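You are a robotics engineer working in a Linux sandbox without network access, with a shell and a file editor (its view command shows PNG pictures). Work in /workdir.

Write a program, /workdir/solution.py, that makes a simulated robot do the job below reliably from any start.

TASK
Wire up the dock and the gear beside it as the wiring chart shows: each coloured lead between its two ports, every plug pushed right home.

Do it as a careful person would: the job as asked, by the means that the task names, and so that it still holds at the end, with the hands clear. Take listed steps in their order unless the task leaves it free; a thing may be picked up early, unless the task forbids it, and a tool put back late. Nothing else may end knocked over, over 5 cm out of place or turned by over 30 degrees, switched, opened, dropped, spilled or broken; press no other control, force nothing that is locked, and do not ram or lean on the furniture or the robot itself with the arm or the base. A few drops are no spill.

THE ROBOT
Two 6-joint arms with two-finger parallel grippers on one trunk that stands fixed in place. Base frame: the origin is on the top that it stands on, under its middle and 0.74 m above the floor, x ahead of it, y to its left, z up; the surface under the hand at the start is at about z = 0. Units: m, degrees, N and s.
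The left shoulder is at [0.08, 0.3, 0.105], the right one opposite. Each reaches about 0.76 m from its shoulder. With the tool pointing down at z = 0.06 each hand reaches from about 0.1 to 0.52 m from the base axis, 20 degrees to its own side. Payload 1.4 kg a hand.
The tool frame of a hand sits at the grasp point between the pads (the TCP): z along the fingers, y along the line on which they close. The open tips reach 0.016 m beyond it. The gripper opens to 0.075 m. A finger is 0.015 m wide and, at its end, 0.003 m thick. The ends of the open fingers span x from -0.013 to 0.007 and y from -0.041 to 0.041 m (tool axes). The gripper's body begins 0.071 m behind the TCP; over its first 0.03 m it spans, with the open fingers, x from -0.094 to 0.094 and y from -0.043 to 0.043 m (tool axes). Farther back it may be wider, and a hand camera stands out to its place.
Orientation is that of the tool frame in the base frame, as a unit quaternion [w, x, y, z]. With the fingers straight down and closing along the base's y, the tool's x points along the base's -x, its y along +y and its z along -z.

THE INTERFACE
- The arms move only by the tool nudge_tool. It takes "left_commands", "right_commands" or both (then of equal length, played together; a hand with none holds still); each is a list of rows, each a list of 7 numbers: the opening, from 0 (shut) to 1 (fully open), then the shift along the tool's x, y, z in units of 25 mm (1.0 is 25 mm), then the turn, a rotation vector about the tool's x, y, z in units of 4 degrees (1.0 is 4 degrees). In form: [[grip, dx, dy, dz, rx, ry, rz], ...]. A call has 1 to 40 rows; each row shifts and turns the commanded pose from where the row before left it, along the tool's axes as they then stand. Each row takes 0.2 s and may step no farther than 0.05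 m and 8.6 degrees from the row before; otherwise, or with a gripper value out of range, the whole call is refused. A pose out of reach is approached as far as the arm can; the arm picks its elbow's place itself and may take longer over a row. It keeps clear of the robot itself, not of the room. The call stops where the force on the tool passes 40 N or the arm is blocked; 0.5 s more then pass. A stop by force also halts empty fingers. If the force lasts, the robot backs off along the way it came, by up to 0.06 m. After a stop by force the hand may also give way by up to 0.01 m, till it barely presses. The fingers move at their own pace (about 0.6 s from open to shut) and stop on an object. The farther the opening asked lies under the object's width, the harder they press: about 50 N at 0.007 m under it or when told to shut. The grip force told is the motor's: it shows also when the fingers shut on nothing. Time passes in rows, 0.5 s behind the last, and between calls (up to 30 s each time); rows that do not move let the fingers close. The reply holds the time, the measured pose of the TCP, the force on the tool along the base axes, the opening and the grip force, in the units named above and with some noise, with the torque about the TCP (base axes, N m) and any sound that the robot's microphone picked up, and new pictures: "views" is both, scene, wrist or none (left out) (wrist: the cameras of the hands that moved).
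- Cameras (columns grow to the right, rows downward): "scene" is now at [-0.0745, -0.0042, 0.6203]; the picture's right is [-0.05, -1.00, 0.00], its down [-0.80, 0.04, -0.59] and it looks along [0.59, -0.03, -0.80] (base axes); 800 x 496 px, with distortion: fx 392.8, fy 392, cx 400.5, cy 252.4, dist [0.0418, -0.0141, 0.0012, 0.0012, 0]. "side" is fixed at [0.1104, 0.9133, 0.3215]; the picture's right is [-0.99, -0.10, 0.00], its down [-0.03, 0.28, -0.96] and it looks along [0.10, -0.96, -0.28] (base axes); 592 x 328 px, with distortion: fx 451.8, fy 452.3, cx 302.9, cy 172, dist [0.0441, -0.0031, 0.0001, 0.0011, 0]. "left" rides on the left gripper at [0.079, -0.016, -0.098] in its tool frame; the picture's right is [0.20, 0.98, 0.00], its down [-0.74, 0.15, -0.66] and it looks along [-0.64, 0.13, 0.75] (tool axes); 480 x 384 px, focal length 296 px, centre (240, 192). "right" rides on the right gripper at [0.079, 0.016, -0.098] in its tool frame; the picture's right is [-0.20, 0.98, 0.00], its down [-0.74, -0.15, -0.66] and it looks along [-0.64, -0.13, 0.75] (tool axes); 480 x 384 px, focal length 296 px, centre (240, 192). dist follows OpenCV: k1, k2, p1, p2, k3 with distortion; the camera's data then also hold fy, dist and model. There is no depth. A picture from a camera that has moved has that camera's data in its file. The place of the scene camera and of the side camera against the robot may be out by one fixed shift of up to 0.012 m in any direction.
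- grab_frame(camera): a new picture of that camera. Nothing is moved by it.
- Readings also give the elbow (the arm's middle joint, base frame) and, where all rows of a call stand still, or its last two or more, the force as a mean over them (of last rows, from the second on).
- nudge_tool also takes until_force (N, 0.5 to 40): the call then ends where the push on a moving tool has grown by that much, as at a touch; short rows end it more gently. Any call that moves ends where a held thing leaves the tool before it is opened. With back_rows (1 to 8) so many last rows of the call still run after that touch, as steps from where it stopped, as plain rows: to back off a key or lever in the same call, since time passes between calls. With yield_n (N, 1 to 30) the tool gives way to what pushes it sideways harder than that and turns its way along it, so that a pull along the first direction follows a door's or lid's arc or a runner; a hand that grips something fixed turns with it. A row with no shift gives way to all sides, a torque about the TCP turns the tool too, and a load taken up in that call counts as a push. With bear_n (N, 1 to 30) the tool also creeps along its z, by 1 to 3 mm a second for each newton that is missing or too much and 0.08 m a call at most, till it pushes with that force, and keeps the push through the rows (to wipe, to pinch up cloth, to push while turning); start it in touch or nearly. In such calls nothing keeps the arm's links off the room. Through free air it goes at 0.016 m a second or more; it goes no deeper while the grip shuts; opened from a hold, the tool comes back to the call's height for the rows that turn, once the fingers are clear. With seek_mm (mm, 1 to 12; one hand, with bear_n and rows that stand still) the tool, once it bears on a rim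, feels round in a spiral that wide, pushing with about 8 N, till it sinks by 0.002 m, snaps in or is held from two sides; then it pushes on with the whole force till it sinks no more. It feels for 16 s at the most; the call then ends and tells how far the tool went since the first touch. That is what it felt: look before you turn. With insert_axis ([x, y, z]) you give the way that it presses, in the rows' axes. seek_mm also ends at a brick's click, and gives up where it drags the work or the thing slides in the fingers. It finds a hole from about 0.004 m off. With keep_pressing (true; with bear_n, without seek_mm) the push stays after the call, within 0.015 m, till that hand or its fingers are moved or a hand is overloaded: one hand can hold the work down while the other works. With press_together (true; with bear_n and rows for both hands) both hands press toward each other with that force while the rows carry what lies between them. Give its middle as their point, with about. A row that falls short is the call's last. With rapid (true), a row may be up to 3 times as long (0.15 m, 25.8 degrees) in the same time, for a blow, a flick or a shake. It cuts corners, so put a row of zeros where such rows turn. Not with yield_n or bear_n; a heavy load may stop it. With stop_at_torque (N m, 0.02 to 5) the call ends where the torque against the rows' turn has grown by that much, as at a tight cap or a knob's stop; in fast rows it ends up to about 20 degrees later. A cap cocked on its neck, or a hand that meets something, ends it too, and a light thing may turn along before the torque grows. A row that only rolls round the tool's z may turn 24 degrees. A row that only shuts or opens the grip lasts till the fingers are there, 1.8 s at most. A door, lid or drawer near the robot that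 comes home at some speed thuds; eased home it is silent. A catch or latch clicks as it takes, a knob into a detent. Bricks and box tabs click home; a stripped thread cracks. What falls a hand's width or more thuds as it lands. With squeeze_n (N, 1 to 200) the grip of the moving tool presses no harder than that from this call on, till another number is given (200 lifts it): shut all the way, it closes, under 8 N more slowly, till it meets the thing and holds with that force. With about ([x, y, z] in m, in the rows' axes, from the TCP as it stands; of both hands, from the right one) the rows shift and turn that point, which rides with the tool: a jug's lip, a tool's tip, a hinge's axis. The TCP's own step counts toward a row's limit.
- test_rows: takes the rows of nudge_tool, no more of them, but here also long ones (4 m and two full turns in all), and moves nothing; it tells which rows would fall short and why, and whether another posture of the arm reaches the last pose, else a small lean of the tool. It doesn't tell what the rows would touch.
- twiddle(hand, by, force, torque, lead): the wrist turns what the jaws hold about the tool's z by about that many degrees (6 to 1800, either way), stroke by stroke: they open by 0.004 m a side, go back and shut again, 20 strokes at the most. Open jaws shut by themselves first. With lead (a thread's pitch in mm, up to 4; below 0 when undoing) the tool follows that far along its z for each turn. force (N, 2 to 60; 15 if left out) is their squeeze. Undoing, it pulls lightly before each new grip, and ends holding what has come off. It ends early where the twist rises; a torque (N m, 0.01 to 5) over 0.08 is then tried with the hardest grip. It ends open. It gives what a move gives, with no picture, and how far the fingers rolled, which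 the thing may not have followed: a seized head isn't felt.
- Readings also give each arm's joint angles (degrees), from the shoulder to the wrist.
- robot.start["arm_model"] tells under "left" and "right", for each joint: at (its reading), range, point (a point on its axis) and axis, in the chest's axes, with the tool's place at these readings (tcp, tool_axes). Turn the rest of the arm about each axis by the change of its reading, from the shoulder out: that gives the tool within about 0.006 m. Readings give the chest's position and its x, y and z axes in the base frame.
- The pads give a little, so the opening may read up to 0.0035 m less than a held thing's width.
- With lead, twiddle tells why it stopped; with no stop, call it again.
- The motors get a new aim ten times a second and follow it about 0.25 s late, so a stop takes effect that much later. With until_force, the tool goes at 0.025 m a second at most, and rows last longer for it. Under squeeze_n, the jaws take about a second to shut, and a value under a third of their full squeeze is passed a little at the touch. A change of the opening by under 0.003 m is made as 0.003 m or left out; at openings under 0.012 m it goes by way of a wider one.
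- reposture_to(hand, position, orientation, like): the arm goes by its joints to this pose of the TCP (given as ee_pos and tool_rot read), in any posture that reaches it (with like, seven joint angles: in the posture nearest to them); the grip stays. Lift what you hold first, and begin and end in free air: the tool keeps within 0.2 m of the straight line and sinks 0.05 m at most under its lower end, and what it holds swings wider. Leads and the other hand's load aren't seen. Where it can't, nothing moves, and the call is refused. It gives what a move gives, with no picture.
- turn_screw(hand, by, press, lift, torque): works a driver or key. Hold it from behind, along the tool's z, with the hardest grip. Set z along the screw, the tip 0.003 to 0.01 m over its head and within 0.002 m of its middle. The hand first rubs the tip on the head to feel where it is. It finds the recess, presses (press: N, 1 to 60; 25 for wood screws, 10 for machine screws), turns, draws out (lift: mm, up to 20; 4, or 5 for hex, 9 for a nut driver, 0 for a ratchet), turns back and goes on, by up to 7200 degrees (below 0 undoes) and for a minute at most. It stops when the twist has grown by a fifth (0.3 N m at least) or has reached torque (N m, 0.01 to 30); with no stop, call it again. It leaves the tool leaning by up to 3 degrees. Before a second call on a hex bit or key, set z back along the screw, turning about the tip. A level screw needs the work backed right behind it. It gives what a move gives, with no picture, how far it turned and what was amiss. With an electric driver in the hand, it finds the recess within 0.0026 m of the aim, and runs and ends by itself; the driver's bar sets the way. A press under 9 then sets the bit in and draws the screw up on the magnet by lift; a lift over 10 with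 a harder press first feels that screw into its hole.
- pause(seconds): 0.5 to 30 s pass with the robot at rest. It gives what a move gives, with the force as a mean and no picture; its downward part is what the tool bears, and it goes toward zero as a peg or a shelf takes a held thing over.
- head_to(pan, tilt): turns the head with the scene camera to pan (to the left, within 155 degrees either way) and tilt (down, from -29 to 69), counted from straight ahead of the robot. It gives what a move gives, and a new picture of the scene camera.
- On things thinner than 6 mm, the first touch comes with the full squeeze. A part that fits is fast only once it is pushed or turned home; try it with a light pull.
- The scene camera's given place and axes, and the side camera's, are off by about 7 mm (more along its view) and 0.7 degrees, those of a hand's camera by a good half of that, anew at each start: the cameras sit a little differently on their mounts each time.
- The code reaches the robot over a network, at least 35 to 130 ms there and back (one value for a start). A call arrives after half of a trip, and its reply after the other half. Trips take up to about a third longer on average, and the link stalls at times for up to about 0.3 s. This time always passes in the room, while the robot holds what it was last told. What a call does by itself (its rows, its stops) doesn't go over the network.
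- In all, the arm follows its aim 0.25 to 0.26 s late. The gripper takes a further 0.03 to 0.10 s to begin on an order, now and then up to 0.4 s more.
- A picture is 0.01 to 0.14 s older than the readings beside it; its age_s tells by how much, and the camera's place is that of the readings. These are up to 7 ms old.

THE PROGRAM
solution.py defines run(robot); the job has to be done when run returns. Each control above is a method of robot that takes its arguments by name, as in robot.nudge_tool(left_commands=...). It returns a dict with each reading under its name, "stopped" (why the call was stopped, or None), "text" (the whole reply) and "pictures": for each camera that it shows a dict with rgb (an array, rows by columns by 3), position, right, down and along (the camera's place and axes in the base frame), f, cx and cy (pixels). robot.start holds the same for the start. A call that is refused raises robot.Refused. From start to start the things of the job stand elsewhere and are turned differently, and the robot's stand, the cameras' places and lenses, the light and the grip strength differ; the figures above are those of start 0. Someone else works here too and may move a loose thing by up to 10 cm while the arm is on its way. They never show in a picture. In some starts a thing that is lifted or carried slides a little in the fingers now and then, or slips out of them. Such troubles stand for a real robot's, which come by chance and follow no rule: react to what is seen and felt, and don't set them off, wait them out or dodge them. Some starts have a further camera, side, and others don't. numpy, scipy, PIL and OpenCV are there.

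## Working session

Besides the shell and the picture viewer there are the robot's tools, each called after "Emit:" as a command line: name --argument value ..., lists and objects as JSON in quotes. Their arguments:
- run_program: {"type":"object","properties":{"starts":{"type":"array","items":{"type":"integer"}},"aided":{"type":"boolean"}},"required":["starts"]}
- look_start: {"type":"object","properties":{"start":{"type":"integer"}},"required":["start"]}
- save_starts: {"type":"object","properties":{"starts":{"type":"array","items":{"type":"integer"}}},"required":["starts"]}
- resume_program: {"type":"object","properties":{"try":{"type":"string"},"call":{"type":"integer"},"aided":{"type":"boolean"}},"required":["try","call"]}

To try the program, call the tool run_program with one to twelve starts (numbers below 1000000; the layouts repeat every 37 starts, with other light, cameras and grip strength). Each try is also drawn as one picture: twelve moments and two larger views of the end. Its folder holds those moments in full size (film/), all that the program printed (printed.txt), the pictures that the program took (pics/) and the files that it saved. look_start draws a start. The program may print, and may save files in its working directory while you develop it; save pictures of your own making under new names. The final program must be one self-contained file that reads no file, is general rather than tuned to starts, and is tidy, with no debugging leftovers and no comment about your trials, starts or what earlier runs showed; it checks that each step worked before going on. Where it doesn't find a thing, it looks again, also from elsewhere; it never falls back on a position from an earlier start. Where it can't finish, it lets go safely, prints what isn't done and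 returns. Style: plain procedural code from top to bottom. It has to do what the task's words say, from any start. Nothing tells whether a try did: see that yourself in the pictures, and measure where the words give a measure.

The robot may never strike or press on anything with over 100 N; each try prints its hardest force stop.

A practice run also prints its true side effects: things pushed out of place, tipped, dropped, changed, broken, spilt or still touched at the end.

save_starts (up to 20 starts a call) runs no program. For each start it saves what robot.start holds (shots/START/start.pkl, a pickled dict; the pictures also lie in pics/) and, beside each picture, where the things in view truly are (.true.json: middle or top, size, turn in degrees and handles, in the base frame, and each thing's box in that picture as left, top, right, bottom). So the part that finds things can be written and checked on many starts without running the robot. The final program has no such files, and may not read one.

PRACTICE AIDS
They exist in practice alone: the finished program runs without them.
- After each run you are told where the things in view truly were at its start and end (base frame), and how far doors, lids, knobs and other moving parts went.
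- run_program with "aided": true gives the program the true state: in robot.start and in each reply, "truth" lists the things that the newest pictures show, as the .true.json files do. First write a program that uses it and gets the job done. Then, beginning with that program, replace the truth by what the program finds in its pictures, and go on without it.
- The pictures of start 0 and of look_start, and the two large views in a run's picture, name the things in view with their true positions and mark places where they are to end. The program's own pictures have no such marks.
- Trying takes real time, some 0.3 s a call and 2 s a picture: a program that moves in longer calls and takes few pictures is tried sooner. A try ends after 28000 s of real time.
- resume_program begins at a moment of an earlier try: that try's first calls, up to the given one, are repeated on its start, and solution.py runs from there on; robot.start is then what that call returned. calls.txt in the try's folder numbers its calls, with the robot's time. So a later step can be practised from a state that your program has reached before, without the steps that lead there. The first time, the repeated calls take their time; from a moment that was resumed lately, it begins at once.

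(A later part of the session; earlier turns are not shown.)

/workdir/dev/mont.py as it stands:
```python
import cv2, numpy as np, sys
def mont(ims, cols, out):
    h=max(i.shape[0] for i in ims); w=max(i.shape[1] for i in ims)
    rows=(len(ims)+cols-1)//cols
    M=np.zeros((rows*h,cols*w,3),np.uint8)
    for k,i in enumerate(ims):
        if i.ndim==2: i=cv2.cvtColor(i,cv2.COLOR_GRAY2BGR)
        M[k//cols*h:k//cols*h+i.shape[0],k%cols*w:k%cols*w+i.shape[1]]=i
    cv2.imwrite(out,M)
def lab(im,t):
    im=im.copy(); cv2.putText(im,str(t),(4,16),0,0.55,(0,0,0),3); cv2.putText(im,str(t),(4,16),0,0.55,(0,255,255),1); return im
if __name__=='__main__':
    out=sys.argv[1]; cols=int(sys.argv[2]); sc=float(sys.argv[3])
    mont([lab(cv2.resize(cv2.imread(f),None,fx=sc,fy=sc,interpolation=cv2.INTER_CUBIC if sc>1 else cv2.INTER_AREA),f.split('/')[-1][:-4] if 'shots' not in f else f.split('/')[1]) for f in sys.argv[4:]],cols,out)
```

View /workdir/v/a.png

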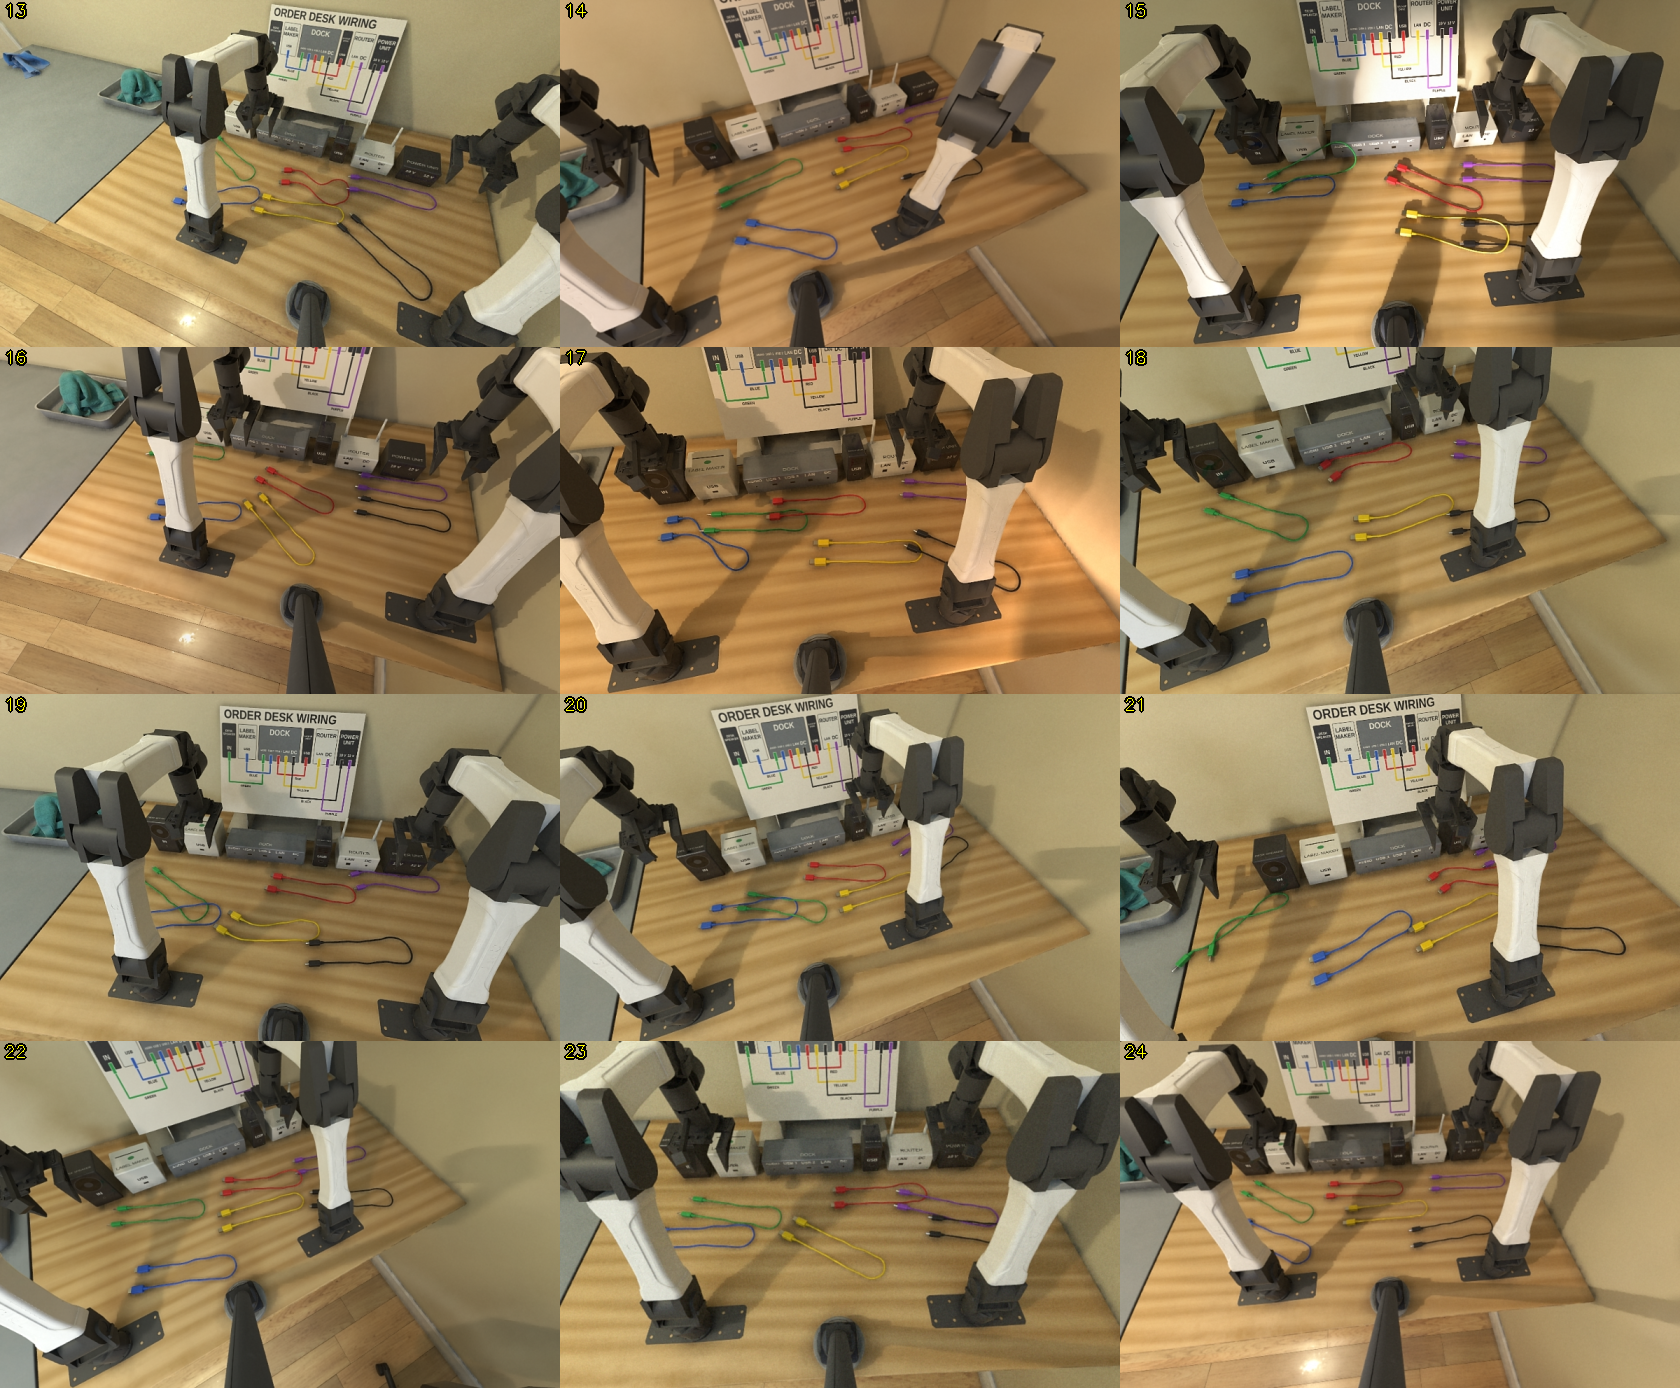

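View /workdir/v/b.png

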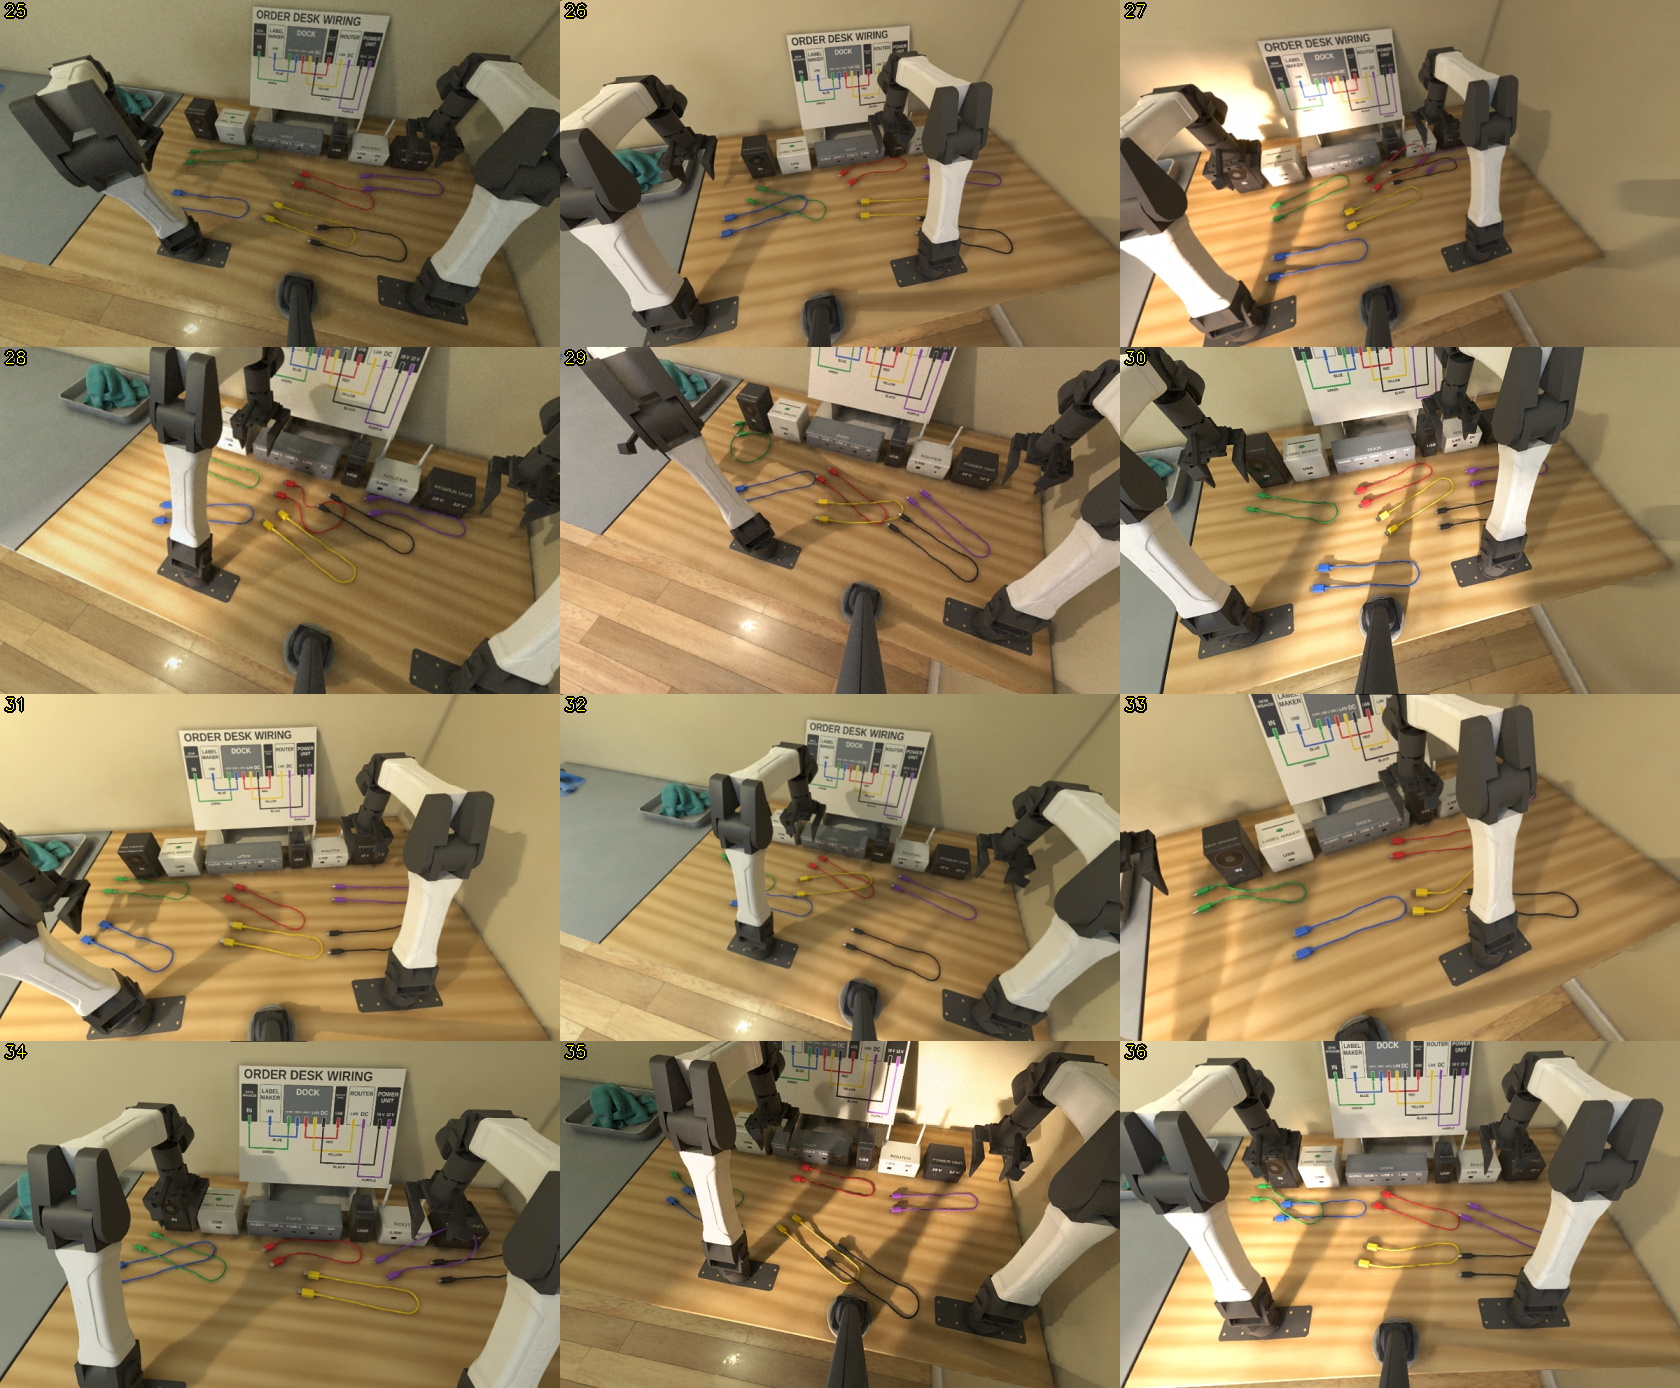

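```bash
cd /workdir; cat > dev/geo.py <<'E'
import numpy as np, cv2, json, pickle
from scipy.spatial.transform import Rotation as Rot
def camR(p): return np.array([p['right'],p['down'],p['along']],float).T
def K(p): return np.array([[p['f'],0,p['cx']],[0,p.get('fy',p['f']),p['cy']],[0,0,1.]])
def rays(p,uv):
    uv=np.asarray(uv,float).reshape(-1,1,2)
    n=cv2.undistortPoints(uv,K(p),np.array(p.get('dist',[0]*5),float)).reshape(-1,2)
    return np.c_[n,np.ones(len(n))]@camR(p).T
def onz(p,uv,z=0):
    r=rays(p,uv); o=np.array(p['position']); return o+r*((z-o[2])/r[:,2])[:,None]
def proj(p,X):
    Xc=(np.asarray(X,float).reshape(-1,3)-p['position'])@camR(p)
    return cv2.projectPoints(Xc,np.zeros(3),np.zeros(3),K(p),np.array(p.get('dist',[0]*5),float))[0].reshape(-1,2)
def start(s): return pickle.load(open(f'/workdir/shots/{s}/start.pkl','rb'))
def load(f):
    p=json.load(open(f[:-4]+'.json')); p['rgb']=cv2.imread(f)[...,::-1].copy(); p['position']=np.array(p['position']); return p
E
cd dev; python3 - <<'E'
from geo import *
ims=[]
for s in (0,2,31,14):
    p=start(s)['pictures']['scene']
    xs=np.arange(0.75,0.05,-0.001); ys=np.arange(0.7,-0.7,-0.001)
    X,Y=np.meshgrid(xs,ys,indexing='ij')
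    uv=proj(p,np.c_[X.ravel(),Y.ravel(),0*X.ravel()]).reshape(len(xs),len(ys),2).astype(np.float32)
    im=cv2.remap(p['rgb'][...,::-1],uv[...,0],uv[...,1],cv2.INTER_CUBIC)
    for x in np.arange(0.1,0.75,0.1): cv2.line(im,(0,int((0.75-x)*1000)),(1400,int((0.75-x)*1000)),(255,255,0),1); cv2.putText(im,'%.1f'%x,(0,int((0.75-x)*1000)),0,0.5,(255,255,0))
    for y in np.arange(-0.6,0.7,0.1): cv2.line(im,(int((0.7-y)*1000),0),(int((0.7-y)*1000),700),(255,255,0),1); cv2.putText(im,'%.1f'%y,(int((0.7-y)*1000),690),0,0.5,(255,255,0))
    ims.append(im)
cv2.imwrite('../v/a.png',np.vstack(ims[:2]))
E
```

```text
(no output)
```

View /workdir/v/a.png

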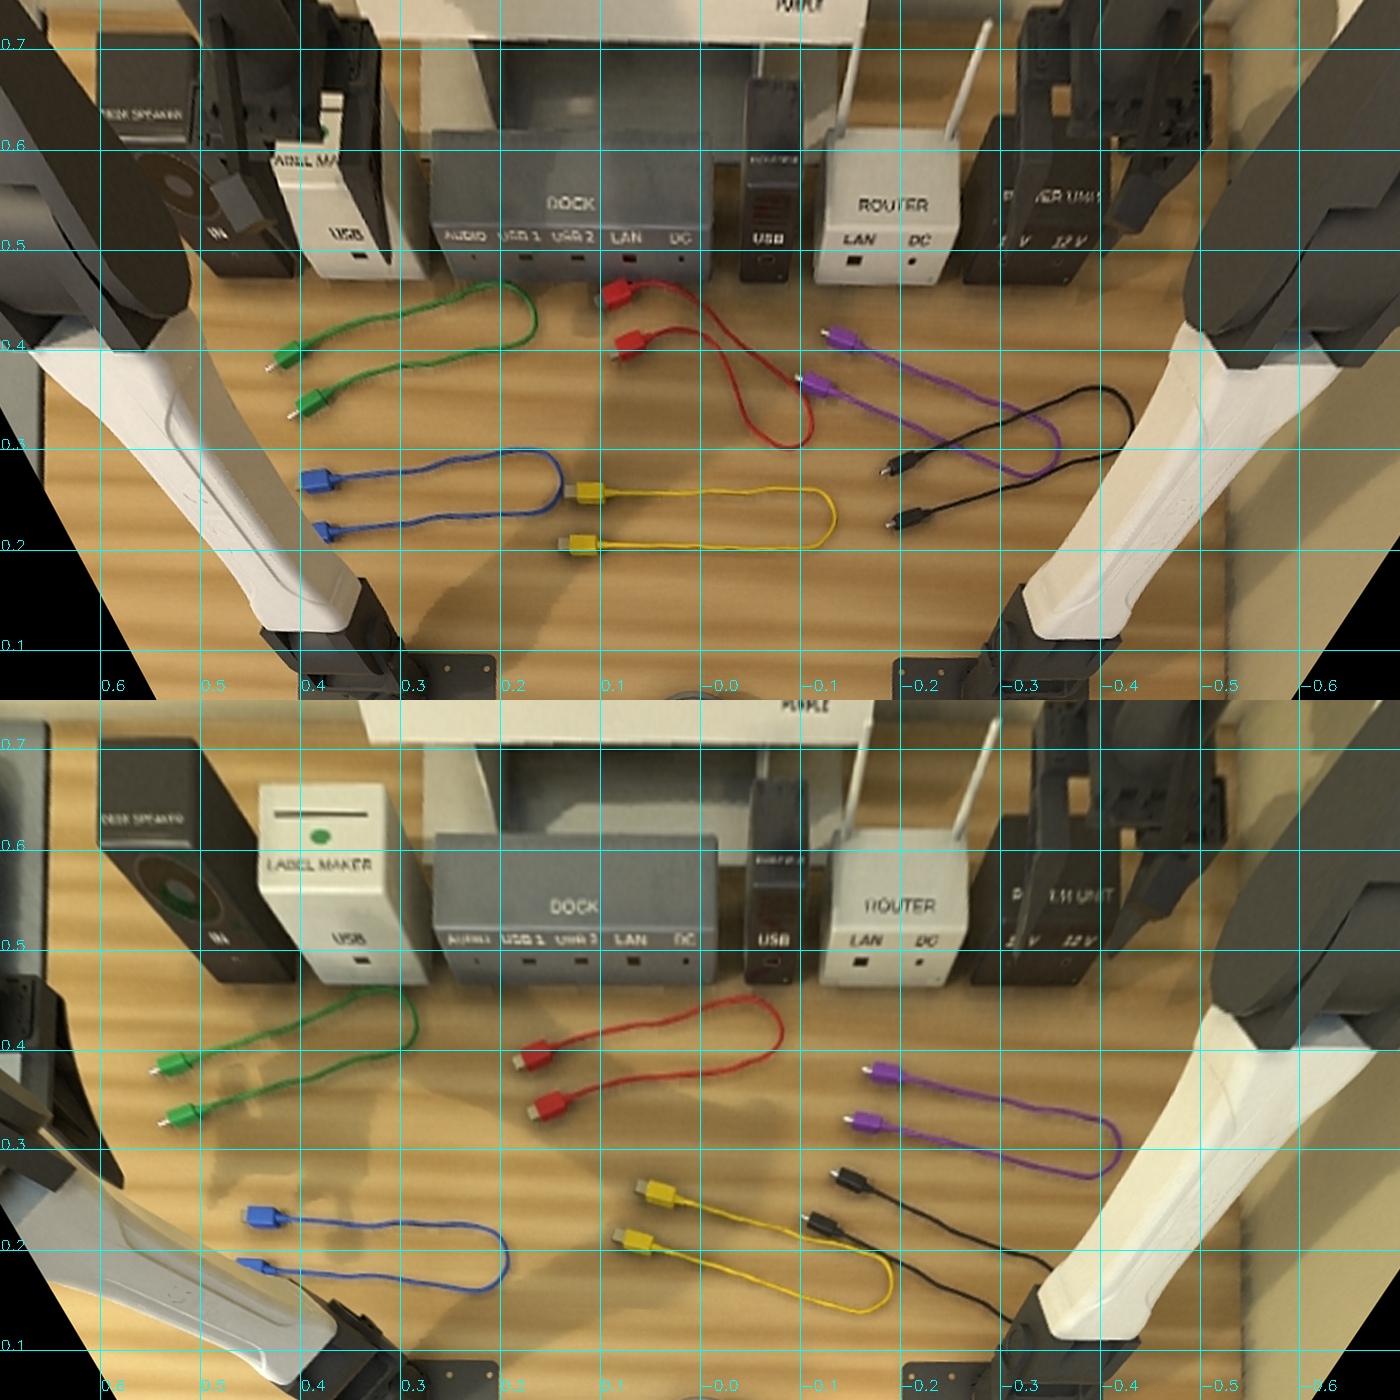

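```bash
cd /workdir; cat > dev/base.py <<'E'
import numpy as np, cv2, time, pickle
from scipy.spatial.transform import Rotation as Rot
np.set_printoptions(precision=4, suppress=True, linewidth=150)
def pose(r,h):
    q=r[h+'_tool_rot']; return np.array(r[h+'_ee_pos'],float), Rot.from_quat([q[1],q[2],q[3],q[0]]).as_matrix()
def toolR(yaw,tilt):
    return Rot.from_euler('z',yaw,degrees=True).as_matrix()@Rot.from_euler('y',-tilt,degrees=True).as_matrix()@np.diag([-1.,1,-1])
def rows_to(p,R,p1,R1,g,step=0.03,ang=7,n=None):
    rv=Rot.from_matrix(R.T@R1).as_rotvec()
    if n is None: n=max(1,int(np.ceil(max(np.linalg.norm(p1-p)/step,np.degrees(np.linalg.norm(rv))/ang))))
    rows=[]
    for i in range(n):
        Ri=R@Rot.from_rotvec(rv*i/n).as_matrix()
        rows.append([g]+list(Ri.T@(p1-p)/n/0.025)+list(np.degrees(rv)/n/4))
    return [[float(x) for x in r] for r in rows]
def rep(r,h,tag='',p1=None,R1=None):
    p,R=pose(r,h)
    s=f"{tag} t={r['time']} p={p} F={r[h+'_contact_force']} w={r[h+'_width']} gf={r[h+'_gripper_force']} j={r[h+'_joint angles']} stop={r['stopped']}"
    if p1 is not None: s+=f" err={(p-p1)*1000} rot={np.degrees(Rot.from_matrix(R@R1.T).as_rotvec())}"
    print(s)
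E
cat dev/base.py > solution.py; cat >> solution.py <<'E'
def run(robot):
    r=robot.start
    log=[r]
    cmd={h:pose(r,h) for h in ('left','right')}
    def go(h,p1,R1,g=1,views='wrist',**kw):
        p1=np.array(p1,float)
        t=time.time()
        r=robot.nudge_tool(**{h+'_commands':rows_to(*cmd[h],p1,R1,g),'views':views},**kw)
        cmd[h]=(p1,R1); rep(r,h,h+' %.1fs'%(time.time()-t),p1,R1); log.append(r); return r
    r=go('left',[0.36,0.3,0.12],toolR(0,0))
    print(r['text'])
    for y in (0.44,0.32,0.2,0.1):
        go('left',[0.41,y,0.05],toolR(0,20))
    go('left',[0.41,0.1,0.05],toolR(0,0))
    go('left',[0.41,0.1,0.05],toolR(0,30),views='both')
    go('left',[0.3,0.35,0.12],toolR(0,10))
    go('left',[0.265,0.378,0.04],toolR(99,20),g=0.5,views='both')
    go('left',[0.265,0.378,0.04],toolR(99,0),g=0.5,views='both')
    go('left',[0.265,0.378,0.1],toolR(0,0),g=0.0,views='both')
    for y in (-0.33,-0.18,-0.06,0.05):
        go('right',[0.41,y,0.05],toolR(0,20))
    go('right',[0.203,0.113,0.04],toolR(91,10),views='both')
    r=robot.head_to(pan=0,tilt=30); log.append(r); print(r['text'])
    print(robot.test_rows(left_commands=[[1,0,0,30,0,0,0]]))
    pickle.dump(log,open('log.pkl','wb'))
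E
```

```text
(no output)
```

Emit:
run_program --starts '[0]' --aided true

```text
start 0: the program ran to its end; ended at 32 s after 18 calls; force stops 0; side effects: none; picture: runs/004_start0/film.png
truly, at the start (base frame, m): green lead middle [0.418, 0.267, 0.003]; green plug middle [0.342, 0.387, 0.006], turned 33.0 degrees; green plug middle [0.39, 0.409, 0.006], turned 33.0 degrees; blue lead middle [0.259, 0.239, 0.003]; blue plug middle [0.212, 0.378, 0.006], turned 9.0 degrees; blue plug middle [0.265, 0.378, 0.006], turned 9.0 degrees; red lead middle [0.388, -0.039, 0.003]; red plug middle [0.404, 0.066, 0.006], turned 24.0 degrees; red plug middle [0.455, 0.08, 0.006], turned 24.0 degrees; yellow lead middle [0.232, -0.033, 0.003]; yellow plug middle [0.203, 0.113, 0.007], turned 1.0 degrees; yellow plug middle [0.255, 0.106, 0.007], turned 1.0 degrees; black lead middle [0.309, -0.342, 0.004]; black plug middle [0.233, -0.213, 0.007], turned 18.0 degrees; black plug middle [0.288, -0.207, 0.007], turned 24.0 degrees; purple lead middle [0.337, -0.264, 0.003]
truly, at the end (base frame, m): green lead middle [0.418, 0.267, 0.003]; green plug middle [0.342, 0.387, 0.006], turned 33.0 degrees; green plug middle [0.39, 0.409, 0.006], turned 33.0 degrees; blue lead middle [0.259, 0.239, 0.003]; blue plug middle [0.212, 0.378, 0.006], turned 9.0 degrees; blue plug middle [0.265, 0.378, 0.006], turned 9.0 degrees; red lead middle [0.388, -0.039, 0.003]; red plug middle [0.404, 0.066, 0.006], turned 24.0 degrees; red plug middle [0.455, 0.08, 0.006], turned 24.0 degrees; yellow lead middle [0.232, -0.033, 0.003]; yellow plug middle [0.203, 0.113, 0.007], turned 1.0 degrees; yellow plug middle [0.255, 0.106, 0.007], turned 1.0 degrees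; black lead middle [0.309, -0.342, 0.004]; black plug middle [0.233, -0.213, 0.007], turned 18.0 degrees; black plug middle [0.288, -0.207, 0.007], turned 24.0 degrees; purple lead middle [0.337, -0.264, 0.003]
 [{'name': 'green lead', 'centre': [0.418, 0.267, 0.003], 'corners': [[0.355, 0.367, 0.006], [0.418, 0.166, 0.002], [0.464, 0.185, 0.002], [0.403, 0.389, 0.006]], 'top_z': 0.006}, {'name': 'green plug', 'centre': [0.342, 0.387, 0.006], 'size': [0.012, 0.012, 0.052], 'yaw': 33.0, 'tilt': 90, 'foot_top_z': [0.0, 0.012]}, {'name': 'green plug', 'centre': [0.39, 0.409, 0.006], 'size': [0.012, 0.012, 0.052], 'yaw': 33.0, 'tilt': 90, 'foot_top_z': [0.0, 0.012]}, {'name': 'blue lead', 'centre': [0.259, 0.239, 0.003], 'corners': [[0.216, 0.357, 0.006], [0.248, 0.144, 0.002], [0.294, 0.147, 0.002], [0.268, 0.357, 0.006]], 'top_z': 0.006}, {'name': 'blue plug', 'centre': [0.212, 0.378, 0.006], 'size': [0.018, 0.012, 0.047], 'yaw': 9.0, 'tilt': 90, 'foot_top_z': [0.0, 0.012]}, {'name': 'blue plug', 'centre': [0.265, 0.378, 0.006], 'size': [0.018, 0.012, 0.047], 'yaw': 9.0, 'tilt': 90, 'foot_top_z': [0.0, 0.012]}, {'name': 'red lead', 'centre': [0.388, -0.039, 0.003], 'corners': [[0.305, -0.094, 0.002], [0.329, -0.117, 0.002], [0.468, 0.047, 0.006], [0.464, 0.06, 0.006]], 'top_z': 0.006}, {'name': 'red plug', 'centre': [0.404, 0.066, 0.006], 'size': [0.018, 0.012, 0.047], 'yaw': 24.0, 'tilt': 90, 'foot_top_z': [0.0, 0.012]}, {'name': 'red plug', 'centre': [0.455, 0.08, 0.006], 'size': [0.018, 0.012, 0.047], 'yaw': 24.0, 'tilt': 90, 'foot_top_z': [0.0, 0.012]}, {'name': 'yellow lead', 'centre': [0.232, -0.033, 0.003], 'corners': [[0.203, 0.089, 0.007], [0.212, -0.129, 0.002], [0.257, -0.132, 0.002], [0.256, 0.083, 0.007]], 'top_z': 0.007}, {'name': 'yellow plug', 'centre': [0.203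, 0.113, 0.007], 'size': [0.016, 0.014, 0.051], 'yaw': 1.0, 'tilt': 90, 'foot_top_z': [0.0, 0.014]}, {'name': 'yellow plug', 'centre': [0.255, 0.106, 0.007], 'size': [0.016, 0.014, 0.051], 'yaw': 1.0, 'tilt': 90, 'foot_top_z': [0.0, 0.014]}, {'name': 'black lead', 'centre': [0.309, -0.342, 0.004], 'corners': [[0.239, -0.234, 0.007], [0.319, -0.44, 0.002], [0.366, -0.42, 0.002], [0.297, -0.227, 0.007]], 'top_z': 0.007}, {'name': 'black plug', 'centre': [0.233, -0.213, 0.007], 'size': [0.013, 0.013, 0.048], 'yaw': 18.0, 'tilt': 90, 'foot_top_z': [0.0, 0.013]}, {'name': 'black plug', 'centre': [0.288, -0.207, 0.007], 'size': [0.013, 0.013, 0.048], 'yaw': 24.0, 'tilt': 89, 'foot_top_z': [0.0, 0.013]}, {'name': 'purple lead', 'centre': [0.337, -0.264, 0.003], 'corners': [[0.283, -0.349, 0.002], [0.321, -0.365, 0.002], [0.404, -0.166, 0.007], [0.358, -0.14, 0.007]], 'top_z': 0.007}], 'pictures': {}}
```

```bash
cd /workdir; ls runs/004_start0 runs/004_start0/pics runs/004_start0/film; cut -c1-420 runs/004_start0/printed.txt; cat runs/004_start0/calls.txt | cut -c1-200 | head -5
```

```text
runs/004_start0:
calls.txt
film
film.png
log.pkl
pics
printed.txt
solution.py

runs/004_start0/film:
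00_0s.png
01_6s.png
02_10s.png
03_10s.png
04_16s.png
05_17s.png
06_21s.png
07_27s.png
08_31s.png
09_31s.png
10_32s.png
11_32s.png

runs/004_start0/pics:
000_left.json
000_left.png
000_right.json
000_right.png
000_scene.json
000_scene.png
000_side.json
000_side.png
001_left.json
001_left.png
002_left.json
002_left.png
003_left.json
003_left.png
004_left.json
004_left.png
006_left.json
006_left.png
007_left.json
007_left.png
008_left.json
008_left.png
008_scene.json
008_scene.png
009_left.json
009_left.png
010_left.json
010_left.png
010_scene.json
010_scene.png
011_left.json
011_left.png
011_scene.json
011_scene.png
012_left.json
012_left.png
012_scene.json
012_scene.png
013_right.json
013_right.png
014_right.json
014_right.png
015_right.json
015_right.png
016_right.json
016_right.png
018_right.json
018_right.png
018_scene.json
018_scene.png
019_scene.json
019_scene.png
left 0.5s t=1.0 p=[0.3571 0.2965 0.1198] F=[4.5, -1.1, 1.3] w=0.0749 gf=0.0 j=[0.3, 16.0, 0.0, 87.6, 77.3, 89.5, 0.7] stop=None err=[-2.9 -3.5 -0.2] rot=[-0.4584  1.0313  0.3438]
time: 1.0
left_ee_pos: [0.3571, 0.2965, 0.1198]
left_tool_rot: [-0.009, -0.003, 1.0, -0.004]
left_contact_force: [4.5, -1.1, 1.3]
left_moment: [-0.05, 0.03, 0.01]
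left_width: 0.0749
left_gripper_force: 0.0
left_joint angles: [0.3, 16.0, 0.0, 87.6, 77.3, 89.5, 0.7]
left_elbow: [0.1529, 0.2989, 0.359]
right_ee_pos: [0.3997, -0.2968, 0.1307]
right_tool_rot: [0.004, 0.004, 1.0, 0.004]
right_contact_force: [-1.1, 0.1, 0.4]
right_moment: [-0.02, 0.0, -0.04]
right_width: 0.0749
right_gripper_force: 0.1
right_joint angles: [0.2, 24.8, 0.0, 72.9, 81.8, 89.5, 0.7]
right_elbow: [0.1908, -0.2999, 0.3449]
left joints allow a turn about the tool's z of: [120.0, -120.0]
chest position: [-0.0002, 0.0001, 0.105]
chest axes: [[1.0, 0.0, 0.0], [0.0, 1.0, 0.0], [0.0, 0.0, 1.0]]
head pan, tilt: [-2.8, 53.5]
left 0.8s t=2.8 p=[0.3937 0.4353 0.0509] F=[-9.1, -3.2, 2.9] w=0.0749 gf=0.1 j=[-22.8, 16.1, 0.0, 102.5, 46.3, 83.4, -19.7] stop=None err=[-16.3  -4.7   0.9] rot=[-1.0558  3.4313  2.026 ]
left 0.6s t=4.3 p=[0.4083 0.3209 0.0484] F=[5.7, 0.7, 0.3] w=0.0749 gf=0.0 j=[-3.5, 11.3, 0.0, 109.5, 40.4, 88.7, -4.1] stop=None err=[-1.7  0.9 -1.6] rot=[ 0.1394  1.113  -0.7903]
left 0.6s t=5.7 p=[0.4103 0.196  0.0517] F=[-5.2, 1.5, -1.6] w=0.0749 gf=0.0 j=[16.9, 13.3, 0.0, 106.4, 40.3, 94.7, 14.8] stop=None err=[ 0.3 -4.   1.7] rot=[-0.7967 -0.5072 -1.4204]
left 0.7s t=7.1 p=[0.4112 0.0969 0.0491] F=[-4.7, 3.3, -1.1] w=0.0749 gf=0.0 j=[30.9, 22.6, 0.0, 94.6, 44.6, 99.2, 28.4] stop=None err=[ 1.2 -3.1 -0.9] rot=[-0.8566 -0.3944 -1.0821]
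left 0.5s t=8.4 p=[0.4186 0.099  0.0496] F=[-5.0, 1.8, -0.8] w=0.0749 gf=0.1 j=[26.8, 39.5, 0.0, 68.2, 69.9, 91.1, 27.7] stop=None err=[ 8.6 -1.  -0.4] rot=[-0.1146 -2.6351  0.9166]
left 1.0s t=10.0 p=[0.4025 0.1035 0.0465] F=[5.0, -2.1, 0.4] w=0.0749 gf=0.1 j=[32.9, 16.2, 0.0, 105.2, 35.2, 104.5, 29.0] stop=None err=[-7.5  3.5 -3.5] rot=[ 0.4586  2.7055 -0.826 ]
left 0.8s t=12.6 p=[0.3063 0.351  0.1181] F=[-0.3, -0.5, -2.7] w=0.0749 gf=0.1 j=[-10.9, -5.0, 0.0, 110.1, 64.1, 88.8, -9.2] stop=None err=[ 6.3  1.  -1.9] rot=[ 0.5453 -0.9078  1.6588]
left 1.5s t=16.2 p=[0.2656 0.3745 0.0414] F=[1.9, -0.2, 1.5] w=0.0371 gf=0.0 j=[-16.6, -10.5, 0.0, 132.2, 55.0, 109.0, 80.3] stop=None err=[ 0.6 -3.5  1.4] rot=[-0.7396 -0.2078 -1.619 ]
left 0.9s t=17.5 p=[0.2647 0.3816 0.0392] F=[-2.7, -2.9, -1.9] w=0.0371 gf=0.1 j=[-31.2, -5.8, 0.0, 129.8, 55.4, 91.7, 69.1] stop=None err=[-0.3  3.6 -0.8] rot=[1.7764 0.1398 1.3008]
left 1.5s t=21.3 p=[0.2658 0.3786 0.098 ] F=[1.1, 0.7, -1.2] w=0.0 gf=38.2 j=[-17.6, -2.0, 0.0, 112.7, 69.1, 90.1, -16.5] stop=None err=[ 0.8  0.6 -2. ] rot=[ 0.2292 -0.2292  1.1459]
right 0.5s t=22.6 p=[ 0.3961 -0.3299  0.0483] F=[3.7, 0.1, -0.8] w=0.0749 gf=0.1 j=[-5.1, 10.9, 0.0, 109.6, 43.0, 88.9, -3.9] stop=None err=[-13.9   0.1  -1.7] rot=[-0.0466  3.4481 -1.0551]
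right 0.6s t=24.4 p=[ 0.4109 -0.1772  0.051 ] F=[-5.1, -2.7, -1.2] w=0.0749 gf=0.1 j=[19.8, 14.7, 0.0, 104.8, 40.7, 95.9, 17.8] stop=None err=[0.9 2.8 1. ] rot=[ 0.6108 -0.6199  1.1547]
right 0.5s t=25.8 p=[ 0.4134 -0.057   0.0529] F=[-4.0, -2.9, -0.7] w=0.0749 gf=0.0 j=[35.5, 27.5, 0.0, 86.5, 48.3, 100.7, 33.0] stop=None err=[3.4 3.  2.9] rot=[ 1.1018 -0.6199  1.0086]
right 0.5s t=27.3 p=[0.4133 0.053  0.053 ] F=[-5.9, -7.5, -1.6] w=0.0749 gf=0.0 j=[46.1, 47.3, 0.0, 53.9, 63.5, 103.6, 43.8] stop=None err=[3.3 3.  3. ] rot=[ 1.0491 -0.3944  0.6505]
right 1.5s t=30.8 p=[0.2042 0.1148 0.0409] F=[-3.2, -8.4, -1.8] w=0.0749 gf=0.0 j=[71.5, 39.2, 0.0, 70.1, 60.5, 87.3, -17.9] stop=None err=[1.2 1.8 0.9] rot=[ 0.5483 -0.6195 -1.2985]
time: 32.2
left_ee_pos: [0.2659, 0.3787, 0.0988]
left_tool_rot: [0.002, -0.005, 1.0, 0.001]
left_contact_force: [1.2, 0.3, -1.1]
left_moment: [0.07, -0.05, 0.04]
left_width: 0.0
left_gripper_force: 38.6
left_joint angles: [-17.5, -2.1, 0.0, 112.6, 69.3, 90.1, -17.0]
left_elbow: [0.07, 0.303, 0.369]
right_ee_pos: [0.2039, 0.1143, 0.0409]
right_tool_rot: [-0.067, 0.708, -0.701, -0.06]
right_contact_force: [-2.8, -7.5, -1.4]
right_moment: [0.05, -0.05, -0.03]
right_width: 0.0749
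right_gripper_force: 0.1
right_joint angles: [71.6, 39.2, 0.0, 70.1, 60.7, 87.2, -18.7]
right_elbow: [0.1191, -0.1228, 0.3099]
chest position: [-0.0002, 0.0001, 0.105]
chest axes: [[1.0, 0.0, 0.0], [0.0, 1.0, 0.0], [0.0, 0.0, 1.0]]
head pan, tilt: [-0.1, 30.1]
{'stopped': None, 'text': 'left hand would fall short: row 1 (row 1: joint 2 at its end (1 is at the shoulder); short by 0.139 m and 0.0 degrees; no clear posture reaches the last pose from here)', 'left hand would fall short': 'row 1 (row 1: joint 2 at its end (1 is at the shoulder); short by 0.139 m and 0.0 degrees; no clear posture reaches the last pose from here)', 'truth': [{'name': 'green lead', 'centre': [0.41
1 1.0 s nudge_tool
2 2.8 s nudge_tool
3 4.3 s nudge_tool
4 5.7 s nudge_tool
5 7.1 s nudge_tool
```

View /workdir/runs/004_start0/film.png

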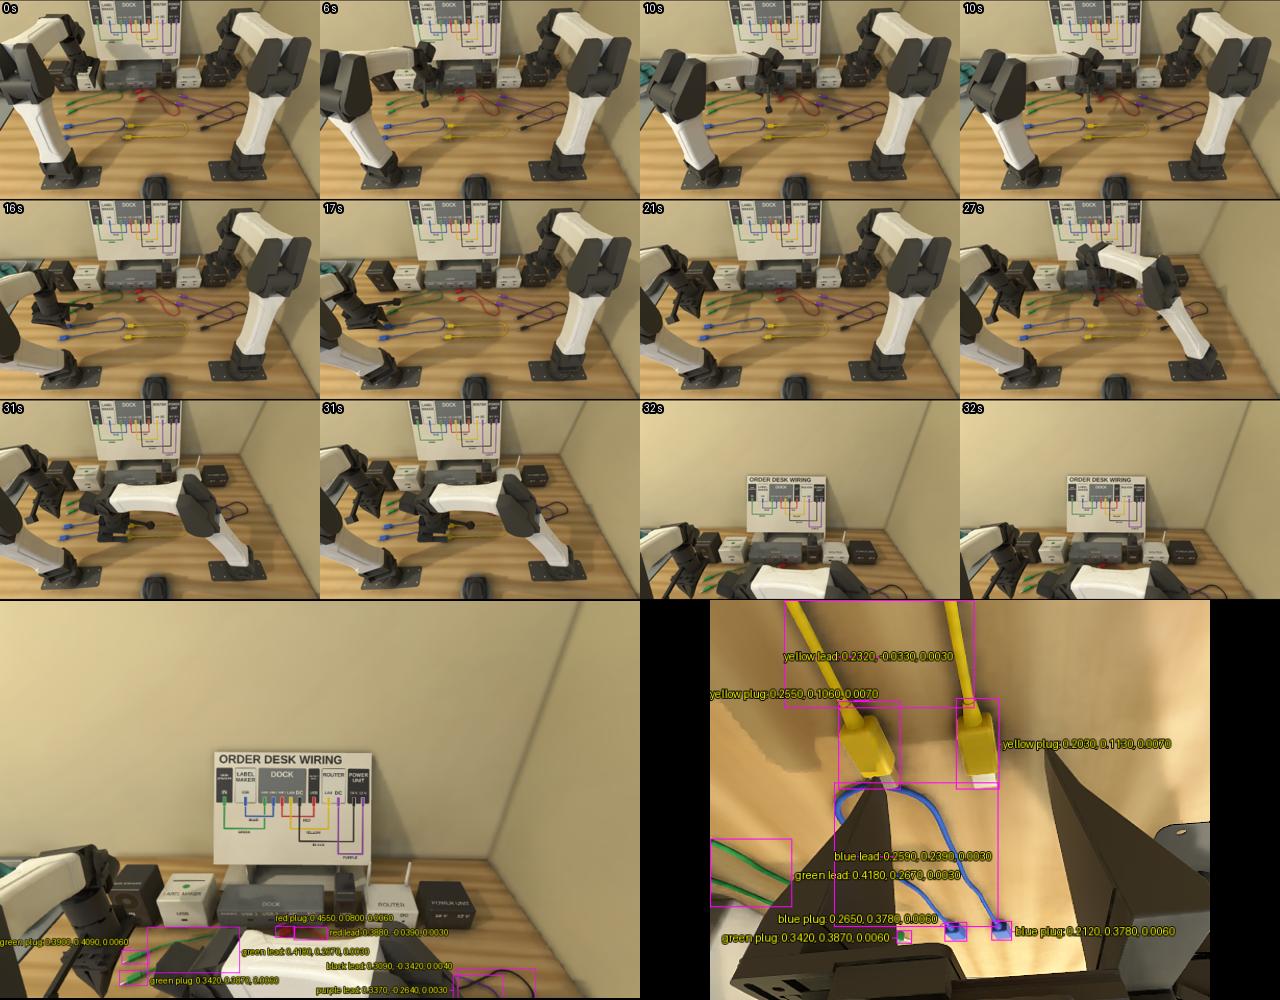

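```bash
cd /workdir; cat > dev/wm.py <<'E'
import sys,cv2,glob
from mont import *
out=sys.argv[1]; cols=int(sys.argv[2]); sc=float(sys.argv[3]); d=sys.argv[4]
fs=[]
for a in sys.argv[5:]:
    if '-' in a:
        lo,hi=map(int,a.split('-'))
        for n in range(lo,hi+1): fs+=sorted(glob.glob(f'{d}/pics/{n:03d}_left.png')+glob.glob(f'{d}/pics/{n:03d}_right.png'))
    else: fs+=sorted(glob.glob(f'{d}/pics/{int(a):03d}_left.png')+glob.glob(f'{d}/pics/{int(a):03d}_right.png'))
mont([lab(cv2.resize(cv2.imread(f)[::-1,::-1],None,fx=sc,fy=sc,interpolation=cv2.INTER_CUBIC if sc>1 else cv2.INTER_AREA),f.split('/')[-1][:-4]) for f in fs],cols,out)
E
python3 dev/wm.py v/a.png 4 1 runs/004_start0 2-18
```

```text
(no output)
```

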